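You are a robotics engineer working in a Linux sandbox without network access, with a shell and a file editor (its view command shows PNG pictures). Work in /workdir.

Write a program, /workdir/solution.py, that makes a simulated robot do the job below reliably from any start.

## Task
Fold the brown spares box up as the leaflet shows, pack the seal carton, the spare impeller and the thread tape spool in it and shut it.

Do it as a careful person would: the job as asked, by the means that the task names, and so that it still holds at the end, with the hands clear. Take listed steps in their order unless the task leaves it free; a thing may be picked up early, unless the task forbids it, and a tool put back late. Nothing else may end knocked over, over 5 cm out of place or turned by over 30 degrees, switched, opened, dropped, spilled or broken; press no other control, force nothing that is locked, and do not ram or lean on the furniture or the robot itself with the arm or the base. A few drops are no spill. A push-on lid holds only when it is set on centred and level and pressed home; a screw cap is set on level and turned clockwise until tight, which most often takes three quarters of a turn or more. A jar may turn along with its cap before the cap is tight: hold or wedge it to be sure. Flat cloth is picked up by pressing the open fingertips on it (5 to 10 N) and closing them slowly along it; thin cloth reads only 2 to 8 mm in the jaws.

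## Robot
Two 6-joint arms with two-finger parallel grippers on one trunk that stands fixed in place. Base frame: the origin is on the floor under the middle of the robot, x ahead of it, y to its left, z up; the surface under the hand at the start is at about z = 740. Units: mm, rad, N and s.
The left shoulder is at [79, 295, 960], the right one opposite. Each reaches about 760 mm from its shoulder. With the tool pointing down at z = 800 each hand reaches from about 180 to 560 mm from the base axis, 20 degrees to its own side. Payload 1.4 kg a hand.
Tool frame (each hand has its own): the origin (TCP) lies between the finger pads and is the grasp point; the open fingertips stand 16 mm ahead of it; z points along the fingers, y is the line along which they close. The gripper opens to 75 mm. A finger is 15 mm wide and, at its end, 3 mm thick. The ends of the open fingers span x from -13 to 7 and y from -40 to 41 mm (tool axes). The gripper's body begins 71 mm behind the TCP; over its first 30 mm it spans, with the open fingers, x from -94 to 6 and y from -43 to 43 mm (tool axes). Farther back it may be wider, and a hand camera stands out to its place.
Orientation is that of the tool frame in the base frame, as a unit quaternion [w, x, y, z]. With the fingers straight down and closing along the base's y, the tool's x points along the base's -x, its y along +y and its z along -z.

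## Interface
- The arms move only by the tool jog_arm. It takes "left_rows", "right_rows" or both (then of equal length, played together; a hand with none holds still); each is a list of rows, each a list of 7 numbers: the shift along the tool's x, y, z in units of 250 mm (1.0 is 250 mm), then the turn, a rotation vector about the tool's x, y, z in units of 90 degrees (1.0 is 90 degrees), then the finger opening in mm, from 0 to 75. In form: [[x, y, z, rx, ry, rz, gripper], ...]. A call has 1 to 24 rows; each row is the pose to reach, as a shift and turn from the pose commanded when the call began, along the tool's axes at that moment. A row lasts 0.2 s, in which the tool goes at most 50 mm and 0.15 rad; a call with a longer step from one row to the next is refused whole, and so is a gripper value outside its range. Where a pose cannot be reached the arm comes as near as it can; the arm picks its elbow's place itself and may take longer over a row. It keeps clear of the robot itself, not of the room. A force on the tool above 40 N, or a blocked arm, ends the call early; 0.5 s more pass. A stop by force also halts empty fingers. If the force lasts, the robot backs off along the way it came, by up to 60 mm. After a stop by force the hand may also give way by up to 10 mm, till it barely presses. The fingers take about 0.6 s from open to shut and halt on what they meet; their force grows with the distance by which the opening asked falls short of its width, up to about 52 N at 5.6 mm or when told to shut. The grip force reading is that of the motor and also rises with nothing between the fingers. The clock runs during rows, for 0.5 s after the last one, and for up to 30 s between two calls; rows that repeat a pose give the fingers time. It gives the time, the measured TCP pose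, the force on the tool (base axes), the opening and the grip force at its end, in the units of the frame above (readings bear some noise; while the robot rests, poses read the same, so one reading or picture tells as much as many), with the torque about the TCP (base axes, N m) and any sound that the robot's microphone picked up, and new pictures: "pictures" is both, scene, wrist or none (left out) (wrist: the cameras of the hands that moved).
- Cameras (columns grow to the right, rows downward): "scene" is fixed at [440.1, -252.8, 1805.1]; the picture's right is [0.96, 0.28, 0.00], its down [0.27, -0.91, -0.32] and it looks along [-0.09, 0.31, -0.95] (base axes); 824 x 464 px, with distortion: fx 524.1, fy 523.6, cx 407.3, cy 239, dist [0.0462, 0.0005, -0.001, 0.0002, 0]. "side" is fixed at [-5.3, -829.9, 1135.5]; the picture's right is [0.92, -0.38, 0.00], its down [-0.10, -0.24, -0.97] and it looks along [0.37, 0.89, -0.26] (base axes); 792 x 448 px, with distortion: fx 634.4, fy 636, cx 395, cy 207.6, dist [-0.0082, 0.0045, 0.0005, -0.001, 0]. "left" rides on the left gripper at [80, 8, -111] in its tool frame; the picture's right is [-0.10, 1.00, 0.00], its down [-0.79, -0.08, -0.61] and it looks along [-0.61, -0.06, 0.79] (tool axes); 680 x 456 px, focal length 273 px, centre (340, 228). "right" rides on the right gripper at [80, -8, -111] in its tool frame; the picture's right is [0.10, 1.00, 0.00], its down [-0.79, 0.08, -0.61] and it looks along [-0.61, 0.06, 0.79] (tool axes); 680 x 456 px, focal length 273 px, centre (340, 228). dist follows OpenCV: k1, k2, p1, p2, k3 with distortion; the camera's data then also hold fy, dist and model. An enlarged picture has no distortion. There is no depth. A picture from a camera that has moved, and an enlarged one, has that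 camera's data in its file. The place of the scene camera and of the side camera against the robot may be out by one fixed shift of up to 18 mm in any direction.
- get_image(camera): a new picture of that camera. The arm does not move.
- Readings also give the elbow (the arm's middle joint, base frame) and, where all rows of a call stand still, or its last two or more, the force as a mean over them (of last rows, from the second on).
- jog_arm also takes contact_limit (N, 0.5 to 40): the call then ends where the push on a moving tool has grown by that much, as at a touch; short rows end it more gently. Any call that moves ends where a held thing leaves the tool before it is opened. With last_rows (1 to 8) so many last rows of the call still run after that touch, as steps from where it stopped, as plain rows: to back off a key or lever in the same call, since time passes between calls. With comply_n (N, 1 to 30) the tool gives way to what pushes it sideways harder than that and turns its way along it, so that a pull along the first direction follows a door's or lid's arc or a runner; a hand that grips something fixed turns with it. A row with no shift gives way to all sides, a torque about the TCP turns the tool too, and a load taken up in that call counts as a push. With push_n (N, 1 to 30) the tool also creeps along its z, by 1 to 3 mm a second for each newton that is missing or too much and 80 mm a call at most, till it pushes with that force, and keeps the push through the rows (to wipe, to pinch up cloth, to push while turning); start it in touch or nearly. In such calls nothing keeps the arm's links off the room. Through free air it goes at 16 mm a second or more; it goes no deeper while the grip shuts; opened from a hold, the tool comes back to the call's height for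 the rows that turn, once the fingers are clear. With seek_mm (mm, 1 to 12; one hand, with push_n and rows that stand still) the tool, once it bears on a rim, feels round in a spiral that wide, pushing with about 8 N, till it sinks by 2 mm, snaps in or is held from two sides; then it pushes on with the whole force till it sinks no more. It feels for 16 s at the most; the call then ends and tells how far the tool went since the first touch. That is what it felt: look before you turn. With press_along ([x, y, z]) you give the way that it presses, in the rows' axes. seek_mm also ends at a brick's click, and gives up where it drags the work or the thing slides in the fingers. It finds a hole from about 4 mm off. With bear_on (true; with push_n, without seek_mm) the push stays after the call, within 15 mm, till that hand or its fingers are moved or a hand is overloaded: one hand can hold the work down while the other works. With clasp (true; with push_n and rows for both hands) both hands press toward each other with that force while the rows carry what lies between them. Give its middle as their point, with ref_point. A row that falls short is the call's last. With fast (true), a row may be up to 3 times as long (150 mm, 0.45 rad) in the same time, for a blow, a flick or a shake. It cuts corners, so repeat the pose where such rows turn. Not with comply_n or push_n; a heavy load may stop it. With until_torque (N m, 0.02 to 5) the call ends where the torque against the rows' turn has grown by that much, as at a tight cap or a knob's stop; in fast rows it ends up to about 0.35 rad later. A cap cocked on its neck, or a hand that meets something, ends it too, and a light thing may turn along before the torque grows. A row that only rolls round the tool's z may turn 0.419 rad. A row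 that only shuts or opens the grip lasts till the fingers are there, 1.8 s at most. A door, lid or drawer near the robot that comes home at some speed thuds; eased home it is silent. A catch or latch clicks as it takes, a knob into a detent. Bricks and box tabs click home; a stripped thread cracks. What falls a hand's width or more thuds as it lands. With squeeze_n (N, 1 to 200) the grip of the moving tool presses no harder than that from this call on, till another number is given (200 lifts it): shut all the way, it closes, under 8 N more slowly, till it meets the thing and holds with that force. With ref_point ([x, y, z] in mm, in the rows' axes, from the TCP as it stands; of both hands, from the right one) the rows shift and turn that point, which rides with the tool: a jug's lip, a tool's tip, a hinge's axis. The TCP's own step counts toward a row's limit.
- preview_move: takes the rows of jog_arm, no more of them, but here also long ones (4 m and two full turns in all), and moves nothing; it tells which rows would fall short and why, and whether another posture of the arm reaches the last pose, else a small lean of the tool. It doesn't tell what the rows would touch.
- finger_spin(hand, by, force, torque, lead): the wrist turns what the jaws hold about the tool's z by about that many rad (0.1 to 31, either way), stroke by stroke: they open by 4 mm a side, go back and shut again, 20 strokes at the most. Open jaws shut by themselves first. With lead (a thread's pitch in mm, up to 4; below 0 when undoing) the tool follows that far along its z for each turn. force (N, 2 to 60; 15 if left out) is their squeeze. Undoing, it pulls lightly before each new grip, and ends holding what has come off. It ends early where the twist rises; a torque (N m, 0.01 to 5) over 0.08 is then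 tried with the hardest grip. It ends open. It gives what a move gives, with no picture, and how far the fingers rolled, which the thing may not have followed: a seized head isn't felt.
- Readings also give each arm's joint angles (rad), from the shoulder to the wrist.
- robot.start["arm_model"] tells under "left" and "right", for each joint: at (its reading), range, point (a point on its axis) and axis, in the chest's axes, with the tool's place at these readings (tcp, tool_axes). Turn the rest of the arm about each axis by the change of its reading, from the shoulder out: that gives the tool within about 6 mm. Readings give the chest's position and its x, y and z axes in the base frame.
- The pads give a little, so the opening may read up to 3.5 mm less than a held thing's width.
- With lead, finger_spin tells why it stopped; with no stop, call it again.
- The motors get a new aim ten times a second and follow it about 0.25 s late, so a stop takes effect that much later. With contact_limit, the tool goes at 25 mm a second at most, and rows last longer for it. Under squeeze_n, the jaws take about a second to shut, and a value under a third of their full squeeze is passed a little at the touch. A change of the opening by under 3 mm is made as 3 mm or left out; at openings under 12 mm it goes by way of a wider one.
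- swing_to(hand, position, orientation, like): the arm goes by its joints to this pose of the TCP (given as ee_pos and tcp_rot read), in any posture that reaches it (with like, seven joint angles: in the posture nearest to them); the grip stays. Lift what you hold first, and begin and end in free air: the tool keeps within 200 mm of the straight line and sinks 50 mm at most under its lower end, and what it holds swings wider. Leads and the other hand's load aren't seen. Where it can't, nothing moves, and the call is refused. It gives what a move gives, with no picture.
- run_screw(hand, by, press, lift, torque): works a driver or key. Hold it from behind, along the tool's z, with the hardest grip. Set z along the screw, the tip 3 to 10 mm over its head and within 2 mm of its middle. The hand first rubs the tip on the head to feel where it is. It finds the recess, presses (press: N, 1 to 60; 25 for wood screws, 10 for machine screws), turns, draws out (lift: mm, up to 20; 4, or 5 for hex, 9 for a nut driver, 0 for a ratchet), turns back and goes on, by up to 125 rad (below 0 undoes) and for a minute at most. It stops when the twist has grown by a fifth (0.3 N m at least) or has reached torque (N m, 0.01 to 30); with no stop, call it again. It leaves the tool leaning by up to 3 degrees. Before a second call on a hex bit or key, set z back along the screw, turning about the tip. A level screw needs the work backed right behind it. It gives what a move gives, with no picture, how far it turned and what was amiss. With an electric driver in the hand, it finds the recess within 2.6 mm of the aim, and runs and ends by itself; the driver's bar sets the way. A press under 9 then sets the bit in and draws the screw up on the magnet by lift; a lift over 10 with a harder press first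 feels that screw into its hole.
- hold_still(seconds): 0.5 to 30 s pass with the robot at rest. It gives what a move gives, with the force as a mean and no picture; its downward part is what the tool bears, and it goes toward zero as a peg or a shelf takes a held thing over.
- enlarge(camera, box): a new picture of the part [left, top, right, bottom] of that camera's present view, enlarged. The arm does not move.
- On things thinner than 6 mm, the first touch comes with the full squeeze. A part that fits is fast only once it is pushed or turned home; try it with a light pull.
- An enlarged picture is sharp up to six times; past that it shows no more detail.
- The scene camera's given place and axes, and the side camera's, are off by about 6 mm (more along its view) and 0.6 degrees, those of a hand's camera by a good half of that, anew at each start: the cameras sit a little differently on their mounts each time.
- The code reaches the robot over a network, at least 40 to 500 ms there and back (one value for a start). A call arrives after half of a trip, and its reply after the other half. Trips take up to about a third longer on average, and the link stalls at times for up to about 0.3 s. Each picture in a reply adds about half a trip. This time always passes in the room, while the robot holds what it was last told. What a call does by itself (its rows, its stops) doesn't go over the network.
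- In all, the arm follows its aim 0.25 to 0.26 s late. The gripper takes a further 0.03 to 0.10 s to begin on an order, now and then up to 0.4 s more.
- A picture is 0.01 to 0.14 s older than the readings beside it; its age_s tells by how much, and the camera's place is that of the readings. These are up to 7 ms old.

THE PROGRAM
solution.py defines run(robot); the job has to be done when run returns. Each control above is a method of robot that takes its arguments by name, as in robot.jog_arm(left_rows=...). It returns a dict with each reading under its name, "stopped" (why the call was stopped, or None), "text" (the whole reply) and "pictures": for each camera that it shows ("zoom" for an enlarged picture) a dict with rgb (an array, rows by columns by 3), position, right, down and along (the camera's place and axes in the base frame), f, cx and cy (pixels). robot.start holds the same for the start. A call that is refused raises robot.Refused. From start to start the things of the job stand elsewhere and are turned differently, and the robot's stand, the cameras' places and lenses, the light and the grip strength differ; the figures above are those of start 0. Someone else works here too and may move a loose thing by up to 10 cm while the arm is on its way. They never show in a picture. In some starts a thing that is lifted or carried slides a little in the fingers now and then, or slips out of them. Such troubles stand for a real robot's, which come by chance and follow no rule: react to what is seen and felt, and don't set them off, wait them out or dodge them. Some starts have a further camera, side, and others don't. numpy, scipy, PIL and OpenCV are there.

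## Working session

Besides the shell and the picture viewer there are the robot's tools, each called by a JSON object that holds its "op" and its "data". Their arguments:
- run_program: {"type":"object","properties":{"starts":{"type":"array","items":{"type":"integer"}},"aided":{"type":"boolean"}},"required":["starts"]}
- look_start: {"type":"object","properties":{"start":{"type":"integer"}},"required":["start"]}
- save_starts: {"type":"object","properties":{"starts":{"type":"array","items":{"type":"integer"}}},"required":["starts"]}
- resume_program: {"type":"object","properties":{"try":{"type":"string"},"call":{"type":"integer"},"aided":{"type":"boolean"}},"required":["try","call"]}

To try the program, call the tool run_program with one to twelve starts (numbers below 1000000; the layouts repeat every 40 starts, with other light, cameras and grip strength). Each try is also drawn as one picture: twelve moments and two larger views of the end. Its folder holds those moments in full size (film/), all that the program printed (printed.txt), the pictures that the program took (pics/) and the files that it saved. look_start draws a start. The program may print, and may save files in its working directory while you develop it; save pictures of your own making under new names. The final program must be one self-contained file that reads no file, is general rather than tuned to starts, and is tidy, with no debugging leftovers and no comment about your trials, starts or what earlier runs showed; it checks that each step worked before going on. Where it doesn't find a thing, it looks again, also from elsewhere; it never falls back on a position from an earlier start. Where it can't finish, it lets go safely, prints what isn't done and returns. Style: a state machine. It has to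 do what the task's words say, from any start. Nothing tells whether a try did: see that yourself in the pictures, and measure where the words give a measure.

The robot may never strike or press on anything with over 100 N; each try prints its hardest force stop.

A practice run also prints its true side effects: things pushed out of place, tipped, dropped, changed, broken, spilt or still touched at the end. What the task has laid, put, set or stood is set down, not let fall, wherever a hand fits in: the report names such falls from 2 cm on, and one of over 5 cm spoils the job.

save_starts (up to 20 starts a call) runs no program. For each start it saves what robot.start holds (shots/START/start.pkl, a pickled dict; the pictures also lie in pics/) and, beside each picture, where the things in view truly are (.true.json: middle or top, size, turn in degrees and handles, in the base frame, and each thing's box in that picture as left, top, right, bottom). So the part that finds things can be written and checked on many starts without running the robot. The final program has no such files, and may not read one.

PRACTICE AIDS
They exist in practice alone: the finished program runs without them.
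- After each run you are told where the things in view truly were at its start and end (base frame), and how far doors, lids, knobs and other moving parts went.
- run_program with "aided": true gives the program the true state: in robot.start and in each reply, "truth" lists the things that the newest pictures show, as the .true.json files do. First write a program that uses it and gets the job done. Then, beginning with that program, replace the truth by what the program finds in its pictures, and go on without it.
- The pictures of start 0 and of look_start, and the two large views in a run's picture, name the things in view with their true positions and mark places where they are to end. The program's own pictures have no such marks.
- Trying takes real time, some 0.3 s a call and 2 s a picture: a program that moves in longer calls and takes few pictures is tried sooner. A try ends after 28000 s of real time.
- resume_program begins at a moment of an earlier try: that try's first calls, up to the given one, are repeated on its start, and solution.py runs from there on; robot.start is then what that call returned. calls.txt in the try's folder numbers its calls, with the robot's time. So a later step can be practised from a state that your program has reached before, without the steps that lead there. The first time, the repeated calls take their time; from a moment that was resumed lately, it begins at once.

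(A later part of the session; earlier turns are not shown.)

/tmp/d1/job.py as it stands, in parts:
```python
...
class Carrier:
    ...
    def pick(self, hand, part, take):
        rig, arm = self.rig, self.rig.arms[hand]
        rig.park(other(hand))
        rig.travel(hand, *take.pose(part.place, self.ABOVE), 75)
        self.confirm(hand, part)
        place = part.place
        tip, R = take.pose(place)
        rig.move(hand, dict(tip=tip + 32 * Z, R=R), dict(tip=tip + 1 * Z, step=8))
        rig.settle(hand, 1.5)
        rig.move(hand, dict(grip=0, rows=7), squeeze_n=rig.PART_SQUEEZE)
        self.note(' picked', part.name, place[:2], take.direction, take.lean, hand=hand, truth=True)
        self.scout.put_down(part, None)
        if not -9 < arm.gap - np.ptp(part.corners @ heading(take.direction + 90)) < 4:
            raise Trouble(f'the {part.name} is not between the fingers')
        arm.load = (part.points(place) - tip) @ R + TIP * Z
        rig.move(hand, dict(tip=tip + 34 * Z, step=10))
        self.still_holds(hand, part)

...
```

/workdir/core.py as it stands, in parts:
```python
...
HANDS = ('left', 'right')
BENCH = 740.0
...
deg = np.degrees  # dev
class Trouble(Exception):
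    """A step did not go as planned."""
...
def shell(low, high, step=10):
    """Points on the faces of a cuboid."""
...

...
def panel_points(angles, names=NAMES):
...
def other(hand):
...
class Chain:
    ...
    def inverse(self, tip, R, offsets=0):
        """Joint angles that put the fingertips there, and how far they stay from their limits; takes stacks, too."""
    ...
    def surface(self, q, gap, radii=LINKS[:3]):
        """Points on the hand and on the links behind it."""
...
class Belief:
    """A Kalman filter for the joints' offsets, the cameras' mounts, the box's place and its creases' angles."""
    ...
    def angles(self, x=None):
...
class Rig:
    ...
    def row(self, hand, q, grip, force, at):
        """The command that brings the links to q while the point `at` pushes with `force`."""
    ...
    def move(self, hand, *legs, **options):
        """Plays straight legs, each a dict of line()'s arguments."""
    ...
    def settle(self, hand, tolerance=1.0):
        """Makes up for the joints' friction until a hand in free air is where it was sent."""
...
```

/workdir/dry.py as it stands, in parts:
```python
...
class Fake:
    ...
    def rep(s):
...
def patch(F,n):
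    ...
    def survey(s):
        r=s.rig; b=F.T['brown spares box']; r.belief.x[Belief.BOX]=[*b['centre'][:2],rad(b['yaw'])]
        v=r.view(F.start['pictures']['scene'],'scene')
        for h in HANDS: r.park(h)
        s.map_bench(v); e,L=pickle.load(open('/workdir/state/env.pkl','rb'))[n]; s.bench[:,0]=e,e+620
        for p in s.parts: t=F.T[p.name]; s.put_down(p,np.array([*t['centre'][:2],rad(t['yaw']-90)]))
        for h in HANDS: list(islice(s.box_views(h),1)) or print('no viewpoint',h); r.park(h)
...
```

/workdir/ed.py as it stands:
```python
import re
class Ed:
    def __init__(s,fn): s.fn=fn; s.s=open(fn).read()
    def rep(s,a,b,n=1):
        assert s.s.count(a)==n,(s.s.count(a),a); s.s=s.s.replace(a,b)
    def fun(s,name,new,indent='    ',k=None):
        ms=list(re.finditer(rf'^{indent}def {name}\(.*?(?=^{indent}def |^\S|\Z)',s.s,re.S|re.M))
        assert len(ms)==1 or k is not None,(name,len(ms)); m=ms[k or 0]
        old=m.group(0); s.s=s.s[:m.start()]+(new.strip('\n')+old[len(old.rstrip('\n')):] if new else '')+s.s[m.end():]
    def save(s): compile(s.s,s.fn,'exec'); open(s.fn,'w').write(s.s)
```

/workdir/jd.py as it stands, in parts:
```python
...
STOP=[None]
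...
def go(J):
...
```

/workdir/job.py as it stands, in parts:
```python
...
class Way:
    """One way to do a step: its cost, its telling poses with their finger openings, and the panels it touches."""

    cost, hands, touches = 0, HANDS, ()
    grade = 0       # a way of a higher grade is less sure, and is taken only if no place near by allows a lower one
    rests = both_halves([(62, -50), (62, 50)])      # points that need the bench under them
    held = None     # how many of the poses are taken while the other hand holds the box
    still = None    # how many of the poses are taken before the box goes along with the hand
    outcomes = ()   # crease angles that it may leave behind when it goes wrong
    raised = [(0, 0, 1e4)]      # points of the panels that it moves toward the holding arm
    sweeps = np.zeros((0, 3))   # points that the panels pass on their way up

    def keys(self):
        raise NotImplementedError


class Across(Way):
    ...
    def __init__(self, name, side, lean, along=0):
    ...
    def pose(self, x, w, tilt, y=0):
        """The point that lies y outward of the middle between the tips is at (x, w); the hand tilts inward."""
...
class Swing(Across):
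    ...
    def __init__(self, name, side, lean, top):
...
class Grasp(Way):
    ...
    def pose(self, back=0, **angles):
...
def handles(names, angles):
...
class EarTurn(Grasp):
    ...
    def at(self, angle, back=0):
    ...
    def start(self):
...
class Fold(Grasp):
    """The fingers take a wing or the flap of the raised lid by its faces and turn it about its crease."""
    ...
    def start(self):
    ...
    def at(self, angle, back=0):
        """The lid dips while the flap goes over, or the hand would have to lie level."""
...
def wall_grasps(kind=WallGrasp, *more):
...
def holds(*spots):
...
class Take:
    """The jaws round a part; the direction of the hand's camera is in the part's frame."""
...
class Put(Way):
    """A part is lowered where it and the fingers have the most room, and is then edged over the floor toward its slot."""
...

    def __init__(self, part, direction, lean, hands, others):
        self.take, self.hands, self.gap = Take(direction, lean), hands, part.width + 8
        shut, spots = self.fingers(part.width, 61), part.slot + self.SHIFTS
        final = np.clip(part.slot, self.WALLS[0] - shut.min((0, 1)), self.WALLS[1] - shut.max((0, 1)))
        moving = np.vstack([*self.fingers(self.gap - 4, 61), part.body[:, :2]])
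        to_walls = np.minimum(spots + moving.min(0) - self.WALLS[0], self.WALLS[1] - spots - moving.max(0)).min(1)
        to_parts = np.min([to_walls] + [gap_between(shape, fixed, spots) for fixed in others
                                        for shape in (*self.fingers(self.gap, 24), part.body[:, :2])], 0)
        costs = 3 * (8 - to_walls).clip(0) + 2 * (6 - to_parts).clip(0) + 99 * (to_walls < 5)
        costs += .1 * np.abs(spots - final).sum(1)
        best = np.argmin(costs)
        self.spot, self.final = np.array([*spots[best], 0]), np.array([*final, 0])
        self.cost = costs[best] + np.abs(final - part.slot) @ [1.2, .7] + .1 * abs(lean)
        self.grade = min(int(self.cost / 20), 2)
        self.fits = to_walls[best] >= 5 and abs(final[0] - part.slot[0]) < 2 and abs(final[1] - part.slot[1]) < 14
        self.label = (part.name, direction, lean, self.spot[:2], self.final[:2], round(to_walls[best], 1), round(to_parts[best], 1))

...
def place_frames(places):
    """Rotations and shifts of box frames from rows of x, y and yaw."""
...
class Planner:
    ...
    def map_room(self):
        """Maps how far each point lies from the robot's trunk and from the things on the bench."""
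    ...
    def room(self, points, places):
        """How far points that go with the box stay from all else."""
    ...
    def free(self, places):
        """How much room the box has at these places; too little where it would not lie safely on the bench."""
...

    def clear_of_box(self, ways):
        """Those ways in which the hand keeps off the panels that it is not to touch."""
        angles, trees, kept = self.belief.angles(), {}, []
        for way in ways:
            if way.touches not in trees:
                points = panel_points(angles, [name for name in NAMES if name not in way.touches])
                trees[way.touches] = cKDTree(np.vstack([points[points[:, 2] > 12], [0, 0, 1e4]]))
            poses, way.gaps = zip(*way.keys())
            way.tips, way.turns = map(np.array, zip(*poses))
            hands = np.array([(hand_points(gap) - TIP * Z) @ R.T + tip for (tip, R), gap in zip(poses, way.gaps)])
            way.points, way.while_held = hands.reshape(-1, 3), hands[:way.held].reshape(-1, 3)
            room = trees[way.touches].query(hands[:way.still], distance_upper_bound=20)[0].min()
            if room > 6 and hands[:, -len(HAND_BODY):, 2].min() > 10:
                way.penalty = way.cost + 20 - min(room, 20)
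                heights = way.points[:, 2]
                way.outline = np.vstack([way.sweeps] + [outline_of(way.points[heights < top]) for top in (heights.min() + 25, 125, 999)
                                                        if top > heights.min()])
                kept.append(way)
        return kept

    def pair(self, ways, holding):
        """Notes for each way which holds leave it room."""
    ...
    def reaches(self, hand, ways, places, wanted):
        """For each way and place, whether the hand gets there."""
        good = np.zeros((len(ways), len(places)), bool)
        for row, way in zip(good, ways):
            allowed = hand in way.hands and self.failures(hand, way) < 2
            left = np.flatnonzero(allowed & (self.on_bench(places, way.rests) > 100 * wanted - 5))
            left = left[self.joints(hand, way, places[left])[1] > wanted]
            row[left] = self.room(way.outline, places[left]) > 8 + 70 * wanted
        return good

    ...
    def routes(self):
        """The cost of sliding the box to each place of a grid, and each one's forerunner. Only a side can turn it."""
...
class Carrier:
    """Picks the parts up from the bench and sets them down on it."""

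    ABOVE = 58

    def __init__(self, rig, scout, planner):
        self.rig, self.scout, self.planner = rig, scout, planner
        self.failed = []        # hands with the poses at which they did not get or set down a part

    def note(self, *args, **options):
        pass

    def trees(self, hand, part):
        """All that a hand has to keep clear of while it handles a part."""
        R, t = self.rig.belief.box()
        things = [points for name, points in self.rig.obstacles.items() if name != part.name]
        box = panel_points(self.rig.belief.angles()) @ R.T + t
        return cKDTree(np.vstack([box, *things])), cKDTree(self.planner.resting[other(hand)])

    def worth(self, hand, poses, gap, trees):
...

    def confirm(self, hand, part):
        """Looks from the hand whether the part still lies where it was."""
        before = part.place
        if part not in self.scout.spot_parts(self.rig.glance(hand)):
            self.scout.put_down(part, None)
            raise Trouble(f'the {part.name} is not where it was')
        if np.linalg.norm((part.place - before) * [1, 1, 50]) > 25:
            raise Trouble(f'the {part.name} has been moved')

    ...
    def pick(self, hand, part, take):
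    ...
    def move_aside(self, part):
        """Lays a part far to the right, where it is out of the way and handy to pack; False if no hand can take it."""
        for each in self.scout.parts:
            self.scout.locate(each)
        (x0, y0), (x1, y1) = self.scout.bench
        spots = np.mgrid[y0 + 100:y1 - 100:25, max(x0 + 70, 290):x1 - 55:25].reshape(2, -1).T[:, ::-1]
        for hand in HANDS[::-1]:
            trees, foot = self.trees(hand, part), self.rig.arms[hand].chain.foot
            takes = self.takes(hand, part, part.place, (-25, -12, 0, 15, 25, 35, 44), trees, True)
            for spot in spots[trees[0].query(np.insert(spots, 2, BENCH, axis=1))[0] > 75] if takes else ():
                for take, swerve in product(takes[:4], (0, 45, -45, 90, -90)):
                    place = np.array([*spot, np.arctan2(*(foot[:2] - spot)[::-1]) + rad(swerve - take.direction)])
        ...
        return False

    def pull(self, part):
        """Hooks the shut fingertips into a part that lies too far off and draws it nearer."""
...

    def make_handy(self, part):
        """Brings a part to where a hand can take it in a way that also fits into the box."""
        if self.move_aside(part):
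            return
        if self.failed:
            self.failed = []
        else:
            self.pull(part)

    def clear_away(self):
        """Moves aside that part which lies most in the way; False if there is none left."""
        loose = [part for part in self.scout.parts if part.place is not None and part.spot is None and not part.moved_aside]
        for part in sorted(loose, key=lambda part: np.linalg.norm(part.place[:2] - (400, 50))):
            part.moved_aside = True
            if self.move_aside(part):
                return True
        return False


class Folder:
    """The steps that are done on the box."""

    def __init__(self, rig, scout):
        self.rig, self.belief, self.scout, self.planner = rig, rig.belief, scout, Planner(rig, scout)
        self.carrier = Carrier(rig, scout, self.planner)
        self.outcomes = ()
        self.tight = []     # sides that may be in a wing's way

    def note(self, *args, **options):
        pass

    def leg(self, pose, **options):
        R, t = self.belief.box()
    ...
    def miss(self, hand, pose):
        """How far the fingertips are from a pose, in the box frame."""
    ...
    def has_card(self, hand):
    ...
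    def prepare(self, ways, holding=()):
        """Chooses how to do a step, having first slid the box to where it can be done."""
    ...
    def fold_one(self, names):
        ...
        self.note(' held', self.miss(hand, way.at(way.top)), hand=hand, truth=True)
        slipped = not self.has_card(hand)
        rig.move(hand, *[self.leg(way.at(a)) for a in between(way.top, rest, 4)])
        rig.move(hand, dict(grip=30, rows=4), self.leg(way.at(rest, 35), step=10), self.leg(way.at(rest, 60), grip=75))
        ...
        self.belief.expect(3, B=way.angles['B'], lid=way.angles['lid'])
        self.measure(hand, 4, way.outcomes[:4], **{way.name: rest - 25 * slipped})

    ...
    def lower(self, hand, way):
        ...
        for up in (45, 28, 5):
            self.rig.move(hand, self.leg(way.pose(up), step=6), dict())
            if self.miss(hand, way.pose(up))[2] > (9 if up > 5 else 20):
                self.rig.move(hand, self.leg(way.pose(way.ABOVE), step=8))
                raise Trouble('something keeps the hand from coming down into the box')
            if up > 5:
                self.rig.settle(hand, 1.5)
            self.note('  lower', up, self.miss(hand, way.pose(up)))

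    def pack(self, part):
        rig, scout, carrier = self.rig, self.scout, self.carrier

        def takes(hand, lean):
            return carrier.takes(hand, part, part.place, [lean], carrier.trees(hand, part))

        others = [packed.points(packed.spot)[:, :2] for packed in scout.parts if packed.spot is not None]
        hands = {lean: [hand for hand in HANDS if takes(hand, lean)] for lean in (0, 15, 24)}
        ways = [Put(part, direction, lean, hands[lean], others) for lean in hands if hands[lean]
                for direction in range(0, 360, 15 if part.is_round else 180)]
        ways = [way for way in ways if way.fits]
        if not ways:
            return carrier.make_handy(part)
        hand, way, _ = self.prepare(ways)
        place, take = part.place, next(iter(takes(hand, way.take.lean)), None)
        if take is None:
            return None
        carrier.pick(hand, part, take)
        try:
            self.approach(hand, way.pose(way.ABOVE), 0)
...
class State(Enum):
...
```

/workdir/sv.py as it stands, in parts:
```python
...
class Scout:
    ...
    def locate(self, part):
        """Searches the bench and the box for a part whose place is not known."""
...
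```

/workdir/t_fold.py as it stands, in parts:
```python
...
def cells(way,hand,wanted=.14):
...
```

```bash
cd /workdir && cat > e23.py <<'EOF'
from ed import Ed
e=Ed('job.py')
e.rep("""            self.rig.move(hand, self.leg(way.pose(up), step=6), dict())
            if self.miss(hand, way.pose(up))[2] > (9 if up > 5 else 20):
                self.rig.move(hand, self.leg(way.pose(way.ABOVE), step=8))
                raise Trouble('something keeps the hand from coming down into the box')
            if up > 5:
                self.rig.settle(hand, 1.5)
""","""            self.rig.move(hand, self.leg(way.pose(up), step=6), dict())
            if up > 5 and self.miss(hand, way.pose(up))[2] < 14:
                self.rig.settle(hand, 1.5)
            if self.miss(hand, way.pose(up))[2] > (8 if up > 5 else 20):
                self.rig.move(hand, self.leg(way.pose(way.ABOVE), step=8))
                raise Trouble('something keeps the hand from coming down into the box')
""")
e.rep("""        slipped = not self.has_card(hand)
""","""        short = not self.has_card(hand) or np.linalg.norm(self.miss(hand, way.at(way.top))) > 10
""")
e.rep("rest - 25 * slipped","rest - 25 * short")
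e.save()
EOF
python e23.py; nproc; (time python dry.py $(seq 0 39)) > dry20.txt 2>&1; cat dry20.txt | cut -c1-420
```

```text
2
0 >S(320,280,149) L.l-12 >(320,500,159) L.l12 >(360,140,129) >(380,120,109) >(380,100,79) R.l12 >(380,160,49) RB.l0 >(400,200,29) LB.l0 I.l12 LF.r-12 >(280,140,359) RF.r0 >(380,160,49) >(380,160,119) >(340,200,149) F.l10 >(500,80,39) wall.r-1 LW.l46 >(460,80,59) RW.l46 >(460,80,29) flap.l32 impe.l0 cart.r15 >(440,60,29) spoo.r24 >(360,40,349) shut.l25 [] 380c 31s
1 >S(440,180,3) L.l-12 >(380,180,43) R.l12 >(420,180,53) L.l12 RB.l0 >(420,180,23) LB.l0 I.l12 LF.r-12 >(340,100,353) RF.r0 >(380,60,23) F.r10 >(440,20,353) wall.l-1 >(520,20,33) LW.l46 >(500,0,53) RW.l46 flap.r46 impe.r24 cart.r15 >(480,0,53) spoo.r24 >(400,0,343) shut.l25 [] 354c 26s
2 L.l12 >(400,80,55) L.l0 R.l12 >(400,100,35) RB.l0 >(440,120,15) LB.l0 >(420,140,15) I.l12 LF.r-12 >(340,80,5) RF.r0 >(420,160,115) >(380,180,155) F.l10 >(500,220,165) wall.l1 >(500,140,155) RW.r46 >(480,120,135) LW.r46 flap.l32 >(460,80,135) impe.r15 ASIDE >(420,60,135) cart.r0 spoo.r0 >(380,0,195) shut.r25 [] 384c 27s
3 >S(320,320,158) L.l-12 >(340,320,138) L.l12 >(400,320,118) R.l12 >(380,280,38) RB.l0 >(400,300,18) LB.l0 I.l12 >(360,220,28) LF.r-12 >(300,140,358) RF.r0 >(360,360,198) F.l0 >(480,400,188) wall.l1 >(420,200,128) LW.r46 >(440,180,88) RW.l46 >(500,180,78) flap.r46 impe.l0 cart.l15 >(420,80,78) spoo.r24 >(400,220,28) shut.l25 [] 367c 28s
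4 >S(500,100,18) L.l25 >(460,100,58) L.l12 >(440,100,58) R.l12 >(420,100,38) RB.l0 >(420,160,18) LB.l0 I.l12 LF.r-12 >(460,180,118) RF.l0 >(400,260,168) F.l10 >(500,240,168) wall.l1 >(440,160,138) LW.r46 >(500,140,148) RW.r46 flap.l32 >(460,80,148) impe.r15 ['While packing the parts: the seal carton is out of reach.'] 302c 24s
5 >S(440,260,330) L.l12 >(380,280,300) R.l12 >(400,300,300) L.l12 >(420,280,310) LB.l0 >(400,260,320) RB.l0 >(420,260,320) I.l12 >(400,200,20) LF.r-12 >(340,120,350) RF.r0 >(340,20,0) F.r10 >(420,0,350) wall.l-1 >(500,20,30) LW.l46 >(460,20,50) RW.l46 >(500,20,50) flap.r46 impe.r24 cart.r15 >(480,0,50) spoo.r24 >(460,0,340) shut.l25 [] 377c 27s
6 R.l12 >(400,300,119) R.l12 L.l12 >(400,260,39) RB.l0 LB.l0 I.l12 >(400,180,39) LF.r-12 >(340,120,349) RF.r0 >(420,200,129) >(360,240,159) F.l10 >(500,260,159) wall.l1 >(480,140,159) RW.r46 >(440,140,139) LW.r46 flap.l32 >(420,120,139) impe.r15 >(380,100,139) cart.r0 ['While packing the parts: the thread tape spool is out of reach.'] 309c 24s
7 >S(460,140,359) L.l35 >(460,100,49) L.l12 >(440,100,59) R.l12 >(440,120,39) RB.l0 >(440,120,19) LB.l0 >(440,140,9) I.l12 >(440,140,19) LF.r-12 >(420,60,339) RF.r0 >(440,180,149) >(420,180,159) F.l10 >(480,180,159) wall.l1 >(480,140,159) RW.r46 >(440,140,139) LW.r46 flap.l32 >(420,120,139) impe.r15 >(420,60,139) cart.r0 ASIDE cart.r0 spoo.r0 >(400,20,199) shut.r25 [] 390c 29s
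8 R.l-12 >(280,400,338) >(340,520,288) R.l12 ASIDE ASIDE ASIDE >(280,360,348) >(360,0,38) >(420,-120,98) L.r12 >(400,-60,18) RB.l0 >(340,100,8) LB.l0 I.l12 LF.r12 >(320,80,8) RF.r0 >(320,80,18) F.r10 >(480,-120,38) wall.r-1 >(460,-140,48) RW.l46 >(420,-140,88) LW.r46 >(500,-140,88) flap.l46 impe.r0 cart.r15 spoo.r24 >(400,-240,148) shut.r25 [] 404c 34s
9 L.r25 >(400,-20,310) R.r12 >(380,100,260) L.l12 >(420,120,220) RB.r-12 >(400,60,160) LB.r0 I.l12 RF.l0 LF.l12 F.l10 >(460,100,150) wall.l1 RW.r46 >(460,100,130) LW.r46 flap.l16 >(460,80,130) impe.r15 >(420,60,130) cart.r0 ASIDE spoo.r0 >(420,20,200) shut.r25 [] 358c 23s
10 R.l12 >(400,60,65) L.l12 >(400,80,35) RB.l0 >(400,120,15) LB.l0 I.l12 LF.r0 >(360,80,355) RF.r0 >(340,40,5) F.r10 >(400,-40,345) wall.l-1 >(500,-40,25) LW.l46 >(460,-60,45) RW.l46 flap.r32 impe.r0 cart.r15 spoo.r24 >(380,0,345) shut.l25 [] 331c 23s
11 >S(280,240,359) R.l-12 >(340,200,29) R.l12 >(380,200,59) L.l0 RB.l0 >(400,220,29) LB.l0 I.l12 >(400,200,29) LF.r-12 >(280,140,359) RF.r0 >(300,440,259) >(320,400,219) >(360,360,199) F.l0 >(500,460,49) wall.l-1 >(480,240,49) LW.l46 >(460,200,69) RW.l46 >(460,220,49) flap.l16 impe.l24 cart.l0 spoo.l24 >(420,240,29) shut.l25 [] 368c 28s
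12 >S(460,220,204) R.l12 >(400,220,234) L.l12 >(420,220,234) R.l12 >(420,160,224) RB.r-12 >(400,220,294) >(420,220,304) LB.l0 >(440,220,314) I.l12 >(360,220,24) LF.r-12 >(440,180,114) RF.l0 >(380,280,154) >(360,280,164) F.l10 >(420,320,164) >(500,300,174) wall.l1 >(420,200,134) LW.r46 >(440,140,94) RW.l46 >(500,140,94) flap.r46 >(460,100,74) impe.r24 cart.r15 spoo.l0 >(480,220,14) shut.l25 [] 383c 33s
13 L.l12 >(360,60,33) R.l12 >(400,80,53) L.l0 >(400,80,33) RB.l0 >(440,80,13) LB.l0 >(420,100,3) I.l12 >(420,100,13) LF.r-12 >(380,60,353) RF.r0 >(380,20,3) F.r10 >(440,20,353) wall.l-1 >(520,20,33) LW.l46 >(500,0,53) RW.l46 flap.r46 impe.r24 cart.r15 >(480,0,53) spoo.r24 >(400,0,343) shut.l25 [] 358c 29s
14 >S(460,300,338) L.l-12 >(400,360,308) R.l12 >(420,380,308) L.l12 >(420,340,318) LB.l0 >(420,300,328) RB.l0 I.l12 >(420,180,18) LF.r-12 >(340,100,358) RF.r0 >(340,20,358) F.r10 >(420,20,338) wall.l-1 >(500,40,28) LW.l46 >(500,40,58) RW.l46 flap.r46 impe.r24 ASIDE cart.r15 >(460,20,58) spoo.r24 >(360,20,348) shut.l25 [] 375c 29s
15 L.l0 >(380,40,44) R.l12 >(400,60,64) L.l12 >(400,120,44) RB.l0 >(440,160,24) LB.l0 >(420,160,24) I.l12 LF.r-12 >(340,80,4) RF.r0 >(380,60,24) F.r10 >(440,20,354) wall.l-1 >(500,-20,24) LW.l46 >(500,-20,54) RW.l46 flap.r32 impe.r15 cart.r15 spoo.r24 >(380,0,344) shut.l25 [] 349c 27s
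16 >S(420,160,351) L.l-12 >(380,160,41) R.l12 >(420,160,51) L.l12 RB.l0 >(420,160,21) LB.l0 I.l12 LF.r-12 >(340,120,351) RF.r0 >(400,260,211) F.l0 >(400,240,231) wall.r1 >(420,180,141) LW.r46 >(520,120,151) RW.r46 flap.l46 ASIDE >(460,80,151) impe.r15 ['While packing the parts: the seal carton is out of reach.'] 311c 25s
17 >S(480,160,6) L.l35 >(460,180,56) L.l12 >(460,180,66) R.l12 >(440,180,26) RB.l0 LB.l0 I.l12 ['While turning the front ears in: the left hand cannot reach [508.  40. 742.].'] 115c 11s
18 >S(460,400,356) L.l-12 >(400,460,316) R.l12 >(440,360,36) >(440,300,66) L.l12 >(480,220,26) RB.l0 LB.l12 >(460,240,26) I.l12 >(460,320,136) RF.l0 >(440,360,156) LF.l0 >(400,360,186) F.l10 >(480,380,186) wall.l1 >(440,200,126) LW.r46 >(440,180,86) RW.l46 >(500,180,76) flap.r46 >(420,160,26) >(420,140,26) impe.r24 cart.l0 >(420,60,26) spoo.r24 >(400,0,346) shut.l25 [] 390c 31s
19 >S(440,160,2) L.l-12 >(380,160,42) R.l12 >(420,160,52) L.l12 RB.l0 >(420,160,22) LB.l0 I.l12 LF.r-12 >(340,120,352) RF.r0 >(400,180,212) F.l0 wall.r1 >(420,180,142) LW.r46 >(520,120,152) RW.r46 flap.l46 ASIDE >(460,80,152) impe.r15 PULLED >(440,40,152) cart.r24 ['While packing the parts: the seal carton is out of reach.'] 318c 25s
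20 >S(440,260,330) L.l12 >(380,280,300) R.l12 >(400,300,300) L.l12 >(420,280,310) LB.l0 >(400,260,320) RB.l0 >(420,260,320) I.l12 >(400,200,20) LF.r-12 >(340,120,350) RF.r0 >(380,60,20) F.r10 >(420,0,350) wall.l-1 >(400,-40,40) RW.l46 >(480,40,50) LW.l46 >(500,60,60) flap.r46 impe.r24 cart.r15 >(460,20,60) spoo.r24 >(460,0,340) shut.l25 [] 374c 29s
21 >S(400,200,343) L.l-12 >(320,120,23) R.l12 >(400,80,53) L.l0 >(380,120,43) RB.l0 >(380,180,23) LB.l0 I.l12 LF.r-12 >(320,140,353) RF.r0 >(340,100,33) F.r10 >(500,40,33) wall.r-1 LW.l46 >(460,40,53) RW.l46 >(480,20,63) flap.r32 impe.l15 cart.r15 spoo.l24 >(460,180,13) shut.l25 [] 354c 28s
22 R.l12 >(360,120,43) >(380,160,63) L.l0 >(380,180,53) RB.l0 >(400,220,33) LB.l0 I.l12 >(380,200,33) LF.r-12 >(300,120,3) RF.r0 >(320,80,23) F.r10 >(380,-40,343) wall.l-1 >(420,-40,43) RW.l46 >(440,-20,93) LW.r46 >(440,60,133) flap.l32 impe.r15 ASIDE >(420,60,133) cart.r0 spoo.r0 >(380,-20,193) shut.r25 [] 367c 28s
23 >S(440,280,334) L.l12 >(380,300,304) R.l12 >(400,300,294) L.l12 >(420,300,314) LB.l0 >(420,280,324) RB.l0 I.l12 >(400,200,24) LF.r-12 >(340,100,354) RF.r0 >(380,160,314) >(380,300,204) F.l0 >(420,280,234) wall.r1 ASIDE ASIDE ASIDE ['While folding the wings and the flap: there is no place at which the hands reach the box.'] 267c 53s
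24 >S(420,240,204) R.l0 >(380,200,224) L.l12 >(320,200,264) R.l0 >(380,200,224) RB.r-12 >(300,220,274) >(340,260,324) LB.l12 >(400,260,344) I.l12 >(400,200,24) LF.r-12 >(400,320,134) RF.l-12 >(400,340,184) F.l10 >(500,300,174) wall.l1 >(420,200,134) LW.r46 >(440,140,94) RW.l46 >(500,140,94) flap.r46 impe.l0 ASIDE >(460,140,84) cart.r24 >(420,80,84) spoo.r24 >(420,240,14) shut.l12 [] 398c 33s
25 >S(300,280,337) R.l-12 >(340,380,327) R.l12 >(420,440,307) L.l12 >(380,400,327) LB.l-12 >(380,400,347) RB.l0 I.l12 >(360,220,27) LF.r-12 >(360,480,47) >(420,520,87) >(420,400,147) RF.l0 >(380,340,177) F.l10 >(520,500,57) wall.l-1 >(440,320,77) >(440,240,77) RW.l46 >(420,160,117) LW.r46 >(420,180,147) flap.l32 impe.l0 PULLED cart.l24 >(380,100,147) spoo.r0 >(380,0,197) shut.r25 [] 397c 30s
26 L.l12 >(380,40,42) R.l12 >(400,60,52) L.l0 >(440,100,42) RB.l0 >(440,140,22) LB.l0 >(420,160,22) I.l12 LF.r-12 >(340,120,352) RF.r0 >(380,80,22) >(380,60,22) F.r10 >(440,0,352) wall.l-1 >(520,0,32) LW.l46 >(500,-20,52) RW.l46 flap.r32 impe.r15 cart.r15 spoo.r24 >(480,20,342) shut.l25 [] 350c 25s
27 >S(320,340,341) R.l-12 >(340,360,321) R.l12 >(420,400,311) L.l12 >(380,380,321) LB.l-12 >(380,380,341) RB.l0 I.l12 >(300,560,251) >(300,460,191) LF.l0 >(340,460,181) RF.l0 >(320,380,181) F.l10 >(500,480,51) wall.l-1 >(440,200,71) RW.l46 >(440,260,101) >(420,200,131) LW.r46 flap.l16 impe.l0 ASIDE ['While packing the parts: the left hand finds no free way to [331. -10. 801.].'] 308c 33s
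28 >S(480,40,191) R.l25 >(400,20,221) >(400,0,231) L.l12 >(440,220,141) >(440,280,111) R.l12 >(440,300,21) LB.l0 RB.l0 I.l12 >(420,180,21) LF.r-12 >(400,80,341) RF.r0 >(400,20,11) F.r10 >(440,0,351) wall.l-1 >(520,0,31) LW.l46 >(500,-20,51) RW.l46 flap.r32 PULLED ASIDE impe.r15 cart.r15 ASIDE spoo.r24 >(480,20,341) shut.l25 [] 389c 28s
29 ASIDE >S(480,200,188) R.l35 >(400,200,228) L.l12 >(420,140,248) R.l12 >(460,120,218) RB.r-12 >(380,120,278) >(400,160,328) LB.l12 >(440,160,338) I.l12 >(440,160,18) LF.r-12 >(460,200,118) RF.l0 >(400,260,168) F.l10 >(500,240,168) wall.l1 >(440,160,138) LW.r46 >(500,100,148) RW.r46 flap.l32 PULLED impe.l0 >(440,40,148) cart.r0 spoo.r0 >(400,20,198) shut.r25 [] 399c 34s
30 R.l25 >(440,240,244) L.l12 >(440,260,264) R.l0 >(500,260,314) LB.l0 >(440,260,344) RB.l0 >(460,260,344) I.l12 >(540,120,14) >(540,40,14) LF.r-12 >(540,280,134) RF.l12 >(560,300,164) >(500,280,184) F.l10 >(520,280,174) wall.l1 >(520,120,154) RW.r46 >(480,120,134) LW.r46 flap.l16 >(540,-20,114) impe.r15 ['While packing the parts: the spare impeller is out of reach.'] 299c 24s
31 L.l25 >(500,120,64) L.l12 >(500,120,74) R.l12 >(500,80,34) RB.l0 >(500,80,14) LB.l0 >(460,120,354) I.l12 >(460,120,14) LF.r-12 >(520,120,114) RF.l12 >(500,200,174) F.l10 >(500,200,164) wall.l1 >(500,120,154) RW.r46 >(480,120,134) LW.r46 flap.l16 >(480,60,134) impe.r15 PULLED >(480,-20,144) cart.r24 ['While packing the parts: the seal carton is out of reach.'] 317c 23s
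32 >S(340,140,207) L.l12 ASIDE >(280,80,247) >(280,20,307) >(320,60,327) R.r12 RB.l0 LB.l12 >(340,80,357) I.l12 RF.r0 >(320,60,7) LF.r12 F.r10 >(480,0,37) wall.r-1 LW.l46 >(460,-20,47) RW.l46 >(460,-60,47) flap.r32 impe.r0 cart.r15 spoo.r24 >(440,-20,337) shut.l25 [] 353c 24s
33 >S(420,40,12) L.l12 >(380,40,42) R.l12 >(400,60,52) L.l0 >(440,100,42) RB.l0 >(480,140,22) LB.l0 >(440,180,22) I.l12 >(440,160,22) LF.r-12 >(360,100,352) RF.r0 >(340,80,22) F.r10 >(440,0,352) wall.l-1 >(520,0,32) LW.l46 >(500,-20,52) RW.l46 flap.r32 impe.l15 cart.r15 spoo.r24 >(480,20,342) shut.l25 [] 359c 27s
34 >S(440,180,193) R.l12 >(380,180,223) L.l12 >(380,160,243) R.l0 >(400,160,223) RB.r-12 >(340,100,273) >(380,100,323) LB.l12 >(400,100,333) I.l12 >(380,80,343) RF.r0 >(380,80,13) LF.r0 >(380,60,23) F.r10 >(440,20,353) wall.l-1 >(500,-60,23) LW.l46 >(500,-60,53) RW.l46 flap.r16 impe.r24 cart.r15 spoo.r24 >(400,0,343) shut.l25 [] 369c 29s
35 L.l12 >(480,280,69) L.l12 >(480,280,79) R.l12 >(420,280,29) RB.l0 LB.l12 I.l12 >(400,200,29) LF.r-12 >(420,200,119) RF.l0 >(360,300,169) F.l10 >(520,340,169) wall.l1 >(480,140,159) RW.r46 >(440,140,139) LW.r46 flap.l32 ASIDE >(400,140,139) impe.r15 ASIDE >(380,100,139) cart.r0 ASIDE spoo.r0 >(400,20,199) shut.r25 [] 390c 28s
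36 >S(520,160,36) L.l25 >(480,160,56) L.l12 >(480,160,76) R.l12 >(500,180,26) RB.l0 LB.l0 >(460,200,16) I.l12 >(440,160,16) LF.r-12 >(500,180,96) >(500,180,126) RF.l12 >(500,240,166) >(480,240,176) F.l10 ['While rolling the front wall over the ears: the top of the front wall does not bend.'] 207c 17s
37 L.l12 >(440,60,47) L.l12 >(440,60,57) R.l12 >(460,60,37) RB.l0 >(500,100,17) LB.l0 >(460,120,357) I.l12 >(460,80,7) LF.r0 >(400,60,347) RF.r0 >(360,40,7) F.r10 >(400,-20,347) wall.l-1 >(500,-20,27) LW.l46 >(460,-20,47) RW.l46 >(500,-20,47) flap.r32 impe.r15 cart.r24 spoo.r24 >(440,-20,337) shut.l25 [] 369c 27s
38 >S(420,280,173) R.l-12 >(400,320,123) L.l12 R.l12 >(400,240,43) RB.l0 >(400,240,33) LB.l0 I.l12 >(380,200,33) LF.r-12 >(340,100,353) RF.r0 >(380,60,23) F.r10 >(440,20,353) wall.l-1 >(520,20,33) LW.l46 >(500,0,53) RW.l46 flap.r46 impe.r24 cart.r15 ASIDE >(480,0,53) spoo.r24 >(400,0,343) shut.l25 [] 366c 28s
39 >S(460,200,8) L.l-12 >(460,200,58) L.l12 >(440,180,58) R.l12 >(420,200,38) RB.l0 >(420,240,28) LB.l12 I.l12 >(400,200,28) LF.r-12 >(460,200,118) RF.l0 >(420,240,168) F.l10 >(520,260,158) wall.l1 >(440,180,128) LW.r46 >(500,140,148) RW.r46 flap.l32 ASIDE >(440,100,148) impe.r15 ['While packing the parts: the seal carton is out of reach.'] 320c 25s

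real	9m25.045s
user	16m13.495s
sys	1m42.156s
```

```bash
cd /workdir && cp job.py job_20.py && cat > e24.py <<'EOF'
from ed import Ed
e=Ed('job.py')
e.rep("""    sweeps = np.zeros((0, 3))   # points that the panels pass on their way up
""","""    sweeps = np.zeros((0, 3))   # points that the panels pass on their way up
    reserved = {}               # for a hand, a tree of the room on the bench that the box has to leave it
""")
e.rep("""    def __init__(self, part, direction, lean, hands, others):
        self.take, self.hands, self.gap = Take(direction, lean), hands, part.width + 8
""","""    def __init__(self, part, direction, lean, reserved, others):
        self.take, self.gap = Take(direction, lean), part.width + 8
        self.hands, self.reserved = list(reserved), reserved
""")
e.rep("""    def clear_of_box(self, ways):
""","""    def distance_from(self, tree, places):
        \"\"\"How far the box at these places stays from some points, up to 40 mm.\"\"\"
        R, t = place_frames(places)
        points = panel_points(self.belief.angles())[::11] @ R.transpose(0, 2, 1) + t[:, None]
        return tree.query(points, distance_upper_bound=40)[0].min(1)

    def clear_of_box(self, ways):
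""")
e.rep("""            row[left] = self.room(way.outline, places[left]) > 8 + 70 * wanted
""","""            left = left[self.room(way.outline, places[left]) > 8 + 70 * wanted]
            row[left] = hand not in way.reserved or self.distance_from(way.reserved[hand], places[left]) > 11 + 70 * wanted
""")
e.rep("""    def trees(self, hand, part):
        \"\"\"All that a hand has to keep clear of while it handles a part.\"\"\"
        R, t = self.rig.belief.box()
        things = [points for name, points in self.rig.obstacles.items() if name != part.name]
        box = panel_points(self.rig.belief.angles()) @ R.T + t
        return cKDTree(np.vstack([box, *things])), cKDTree(self.planner.resting[other(hand)])
""","""    def trees(self, hand, part, with_box=True):
        \"\"\"All that a hand has to keep clear of while it handles a part.\"\"\"
        R, t = self.rig.belief.box()
        things = [points for name, points in self.rig.obstacles.items() if name != part.name]
        things += [panel_points(self.rig.belief.angles()) @ R.T + t] * with_box
        return cKDTree(np.vstack(things)), cKDTree(self.planner.resting[other(hand)])
""")
e.rep("""    def confirm(self, hand, part):
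""","""    def room_needed(self, part, leans, crosswise=False):
        \"\"\"For each hand that can take a part, at least once the box is out of its way, a tree of the room that this takes.\"\"\"
        needed = {}
        for with_box, hand in product((True, False), HANDS):
            if hand not in needed and (takes := self.takes(hand, part, part.place, leans, self.trees(hand, part, with_box), crosswise)):
                chain = self.rig.arms[hand].chain
                joints = [chain.inverse(*takes[0].pose(part.place, up))[0] for up in (0, self.ABOVE)]
                needed[hand] = cKDTree(np.vstack([chain.surface(q, 75) for q in joints]))
        return needed

    def confirm(self, hand, part):
""")
e.rep("""    ABOVE = 58
""","""    ABOVE, LEANS = 58, (-25, -12, 0, 15, 25, 35, 44)
""")
e.rep("""self.takes(hand, part, part.place, (-25, -12, 0, 15, 25, 35, 44), trees, True)""","""self.takes(hand, part, part.place, self.LEANS, trees, True)""")
e.rep("""    def make_handy(self, part):
        \"\"\"Brings a part to where a hand can take it in a way that also fits into the box.\"\"\"
        if self.move_aside(part):
            return
        if self.failed:
            self.failed = []
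        else:
            self.pull(part)

""","")
e.rep("""    def pack(self, part):
        rig, scout, carrier = self.rig, self.scout, self.carrier

        def takes(hand, lean):
            return carrier.takes(hand, part, part.place, [lean], carrier.trees(hand, part))

        others = [packed.points(packed.spot)[:, :2] for packed in scout.parts if packed.spot is not None]
        hands = {lean: [hand for hand in HANDS if takes(hand, lean)] for lean in (0, 15, 24)}
        ways = [Put(part, direction, lean, hands[lean], others) for lean in hands if hands[lean]
                for direction in range(0, 360, 15 if part.is_round else 180)]
        ways = [way for way in ways if way.fits]
        if not ways:
            return carrier.make_handy(part)
        hand, way, _ = self.prepare(ways)
        place, take = part.place, next(iter(takes(hand, way.take.lean)), None)
        if take is None:
            return None
        carrier.pick(hand, part, take)
""","""    def make_handy(self, part):
        \"\"\"Brings a part to where a hand can take it in a way that also fits into the box.\"\"\"
        carrier = self.carrier
        if carrier.move_aside(part):
            return
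        if carrier.failed:
            carrier.failed = []
            return
        around = cKDTree(shell([-110, -110, 0], [110, 110, 200], 20) + [*part.place[:2], BENCH])
        ways = handles('LR', self.belief.angles())
        for way in ways:
            way.reserved = dict.fromkeys(HANDS, around)
        self.prepare(ways)      # the box may be in the way
        if not carrier.move_aside(part):
            carrier.pull(part)

    def pack(self, part):
        rig, scout, carrier = self.rig, self.scout, self.carrier
        others = [packed.points(packed.spot)[:, :2] for packed in scout.parts if packed.spot is not None]
        needed = {lean: carrier.room_needed(part, [lean]) for lean in (0, 15, 24)}
        ways = [Put(part, direction, lean, needed[lean], others) for lean in needed if needed[lean]
                for direction in range(0, 360, 15 if part.is_round else 180)]
        ways = [way for way in ways if way.fits]
        if not ways:
            return self.make_handy(part)
        hand, way, _ = self.prepare(ways)
        place = self.scout.locate(part)
        take = next(iter(carrier.takes(hand, part, place, [way.take.lean], carrier.trees(hand, part))), None)
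        if take is None:
            return None
        carrier.pick(hand, part, take)
""")
e.rep("place = self.scout.locate(part)\n        take = next","place = part.place\n        take = next")
e.rep("""    def room_needed(self, part, leans, crosswise=False):""","""    def room_needed(self, part, lean):""")
e.rep("self.takes(hand, part, part.place, leans, self.trees(hand, part, with_box), crosswise))","self.takes(hand, part, part.place, [lean], self.trees(hand, part, with_box)))")
e.rep("carrier.room_needed(part, [lean])","carrier.room_needed(part, lean)")
e.save()
EOF
python e24.py; time python dry.py 4 6 16 19 30 31 39 27 2>&1 | sed 's/.*wall\./wall./' | cut -c1-320
```

```text
wall.l1 >(440,160,138) LW.r46 >(500,140,148) RW.r46 flap.l32 >(440,100,148) impe.r15 >(440,180,148) cart.l24 >(400,120,168) spoo.r24 >(400,60,208) shut.r25 [] 375c 29s
wall.l1 >(480,140,159) RW.r46 >(440,140,139) LW.r46 flap.l32 >(420,120,139) impe.r15 >(380,100,139) cart.r0 >(420,140,119) spoo.l0 >(420,80,169) >(400,20,199) shut.r25 [] 368c 28s
wall.r1 >(420,180,141) LW.r46 >(520,120,151) RW.r46 flap.l46 ASIDE >(460,80,151) impe.r15 >(440,140,131) cart.l24 >(400,80,131) spoo.r24 >(360,-20,191) shut.r25 [] 385c 28s
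wall.r1 >(420,180,142) LW.r46 >(520,120,152) RW.r46 flap.l46 ASIDE >(460,80,152) impe.r15 >(420,80,122) cart.r15 spoo.r24 >(380,-20,192) shut.r25 [] 372c 27s
wall.l1 >(520,120,154) RW.r46 >(480,120,134) LW.r46 flap.l16 >(500,100,54) >(480,80,54) impe.r24 >(500,80,54) cart.l0 L.r0 PULLED ASIDE >(480,0,54) spoo.r24 >(460,220,14) shut.l25 [] 404c 32s
wall.l1 >(500,120,154) RW.r46 >(480,120,134) LW.r46 flap.l16 >(480,60,104) impe.r15 cart.r24 R.l0 PULLED ASIDE >(460,40,94) spoo.r24 >(480,200,24) >(500,240,14) shut.l25 [] 388c 29s
wall.l1 >(440,180,128) LW.r46 >(500,140,148) RW.r46 flap.l32 >(440,100,128) impe.r15 >(440,120,118) cart.l24 ASIDE >(420,80,118) spoo.r24 >(440,60,168) >(400,20,198) shut.r25 [] 402c 30s
wall.l-1 >(440,200,71) RW.l46 >(440,260,101) >(420,200,131) LW.r46 flap.l16 impe.l0 >(440,280,131) cart.l24 spoo.l0 >(420,320,41) shut.l25 [] 369c 27s
real	1m56.446s
user	3m26.162s
sys	0m20.503s
```

```bash
cd /workdir && cat > e25.py <<'EOF'
from ed import Ed
e=Ed('job.py')
e.rep("""        if carrier.failed:
            carrier.failed = []
            return
        around = cKDTree(shell([-110, -110, 0], [110, 110, 200], 20) + [*part.place[:2], BENCH])
        ways = handles('LR', self.belief.angles())
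        for way in ways:
            way.reserved = dict.fromkeys(HANDS, around)
        self.prepare(ways)      # the box may be in the way
        if not carrier.move_aside(part):
            carrier.pull(part)
""","""        around = cKDTree(shell([-100, -100, 0], [100, 100, 200], 20) + [*part.place[:2], BENCH])
        if carrier.failed:
            carrier.failed = []
        elif self.planner.distance_from(around, self.belief.x[None, Belief.BOX])[0] > 14:
            carrier.pull(part)
        else:       # the box is in the way
            ways = handles('LR', self.belief.angles())
            for way in ways:
                way.reserved = dict.fromkeys(HANDS, around)
            self.prepare(ways)
""")
e.save()
EOF
python e25.py; cat > t23.py <<'EOF'
from dry import *
import sys
n=int(sys.argv[1]); F=Fake(n); patch(F,n)
J,d=start(F,aided=False,dump=False); STOP[0]=lambda J:J.state is State.WINGS
with contextlib.redirect_stdout(io.StringIO()): go(J)
r=J.rig; r.robot=None; r.reply={k:v for k,v in r.reply.items() if k!='pictures'}; p=J.folder.planner; p.field=p.things=p.grid=None
pickle.dump((J,0,None),open(f'/workdir/state/w{n}.pkl','wb'))
EOF
python t23.py 23; cat > t23b.py <<'EOF'
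from dry import *
n=23; F=Fake(n); patch(F,n)
J,d=start(F,'/workdir/state/w23.pkl',aided=False,dump=False)
P=J.folder.planner; P.map_room(); ang=J.belief.angles(); here=J.belief.x[Belief.BOX]
print(here[:2],deg(here[2])%360,J.scout.bench,[(p.name,p.place[:2]) for p in J.scout.parts],J.rig.obstacles['leaflet'].min(0),J.rig.obstacles['leaflet'].max(0))
print('free here',P.free(here[None]))
cost,before=P.routes(); print('reachable cells',np.isfinite(cost).sum())
g=P.grid[np.isfinite(cost)]
for yaw in sorted(set((deg(g[:,2])%360).round())): k=g[(deg(g[:,2])%360).round()==yaw]; print(yaw,len(k),k[:,:2].min(0),k[:,:2].max(0))
ways=P.clear_of_box([Fold(name,ang,flip,lean) for name in('LW','RW') for flip in(1,-1) for lean in(0,16,32,46)]); hold=P.clear_of_box(wall_grasps()); P.pair(ways,hold)
room=P.free(P.grid); cells=np.flatnonzero(room>16)
for hand in HANDS:
    W=P.reaches(hand,ways,P.grid[cells],.14)
    for w,row in zip(ways,W):
        if row.any():
            c=cells[row]; H=P.reaches(other(hand),hold,P.grid[c],.14); ok=(w.holds@H)>0
            k=P.grid[c[ok]]
            print(hand,w.label,row.sum(),'with hold',ok.sum(),'routable',np.isfinite(cost[c[ok]]).sum(),*( [k[:,:2].min(0),k[:,:2].max(0),sorted(set((deg(k[:,2])%360).round()))] if len(k) else []))
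EOF
python t23b.py
```

```text
[420. 280.] 234.0000000000001 [[ 247. -424.]
 [ 867.  738.]] [('spare impeller', array([600.,   0.])), ('seal carton', array([ 529., -100.])), ('thread tape spool', array([ 344., -114.]))] [742.1   2.9 740. ] [ 949.8  429.9 1005. ]
free here [99.]
reachable cells 11771
4.0 365 [320.   0.] [640. 480.]
14.0 306 [360.   0.] [640. 480.]
24.0 276 [380.   0.] [660. 480.]
34.0 269 [400. -20.] [660. 500.]
44.0 275 [400. -20.] [660. 500.]
54.0 296 [400. -20.] [660. 520.]
64.0 274 [420.   0.] [660. 540.]
74.0 286 [420.   0.] [660. 560.]
84.0 302 [420.  20.] [660. 560.]
94.0 304 [420.  20.] [660. 560.]
104.0 284 [420.  40.] [660. 560.]
114.0 278 [420.  20.] [660. 560.]
124.0 273 [420.  20.] [660. 560.]
134.0 298 [400.   0.] [660. 560.]
144.0 300 [400.   0.] [660. 560.]
154.0 325 [380.  20.] [660. 560.]
164.0 361 [360.   0.] [660. 560.]
174.0 396 [340.  20.] [660. 560.]
184.0 417 [320.  20.] [640. 560.]
194.0 389 [320.  20.] [620. 560.]
204.0 341 [340.  40.] [640. 560.]
214.0 330 [340.  20.] [640. 560.]
224.0 332 [340.   0.] [620. 560.]
234.0 331 [340.   0.] [640. 560.]
244.0 357 [320.   0.] [640. 560.]
254.0 365 [320.  20.] [620. 560.]
264.0 393 [300.  20.] [620. 560.]
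274.0 388 [300.  20.] [620. 560.]
284.0 360 [320.  20.] [640. 560.]
294.0 347 [320.  20.] [640. 540.]
304.0 308 [340.   0.] [660. 520.]
314.0 308 [340. -20.] [660. 520.]
324.0 315 [340. -20.] [660. 500.]
334.0 310 [340. -20.] [660. 480.]
344.0 346 [320.   0.] [660. 480.]
354.0 366 [320.   0.] [660. 480.]
left ('LW', 1, 0) 98 with hold 0 routable 0
left ('LW', 1, 16) 451 with hold 306 routable 306 [320.  20.] [500. 360.] [np.float64(234.0), np.float64(244.0), np.float64(254.0), np.float64(264.0), np.float64(274.0), np.float64(284.0), np.float64(294.0), np.float64(304.0)]
left ('LW', -1, 16) 2 with hold 0 routable 0
left ('LW', -1, 32) 342 with hold 89 routable 89 [440.  20.] [540. 280.] [np.float64(34.0), np.float64(44.0), np.float64(54.0), np.float64(64.0), np.float64(74.0)]
left ('LW', -1, 46) 1122 with hold 212 routable 212 [420.   0.] [580. 280.] [np.float64(24.0), np.float64(34.0), np.float64(44.0), np.float64(54.0), np.float64(64.0), np.float64(74.0), np.float64(84.0)]
left ('RW', 1, 16) 1 with hold 0 routable 0
left ('RW', 1, 32) 361 with hold 78 routable 78 [420.   0.] [500. 220.] [np.float64(64.0), np.float64(74.0), np.float64(84.0), np.float64(94.0)]
left ('RW', 1, 46) 1122 with hold 184 routable 184 [400. -20.] [520. 260.] [np.float64(44.0), np.float64(54.0), np.float64(64.0), np.float64(74.0), np.float64(84.0), np.float64(94.0)]
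left ('RW', -1, 0) 101 with hold 0 routable 0
left ('RW', -1, 16) 527 with hold 0 routable 0
right ('LW', 1, 0) 37 with hold 0 routable 0
right ('LW', 1, 16) 144 with hold 0 routable 0
right ('LW', -1, 16) 2 with hold 0 routable 0
right ('LW', -1, 32) 93 with hold 8 routable 8 [420.  20.] [460.  60.] [np.float64(114.0), np.float64(124.0)]
right ('LW', -1, 46) 398 with hold 123 routable 120 [ 400. -260.] [520. 220.] [np.float64(94.0), np.float64(104.0), np.float64(114.0), np.float64(124.0), np.float64(134.0), np.float64(144.0)]
right ('RW', 1, 16) 1 with hold 0 routable 0
right ('RW', 1, 32) 97 with hold 17 routable 0 [ 420. -280.] [ 480. -200.] [np.float64(104.0), np.float64(114.0), np.float64(124.0), np.float64(134.0)]
right ('RW', 1, 46) 335 with hold 69 routable 47 [ 440. -280.] [520. 180.] [np.float64(104.0), np.float64(114.0), np.float64(124.0), np.float64(134.0), np.float64(144.0), np.float64(154.0), np.float64(164.0)]
right ('RW', -1, 0) 29 with hold 0 routable 0
right ('RW', -1, 16) 120 with hold 80 routable 1 [ 320. -340.] [500.  20.] [np.float64(244.0), np.float64(254.0), np.float64(264.0), np.float64(274.0), np.float64(304.0)]
```

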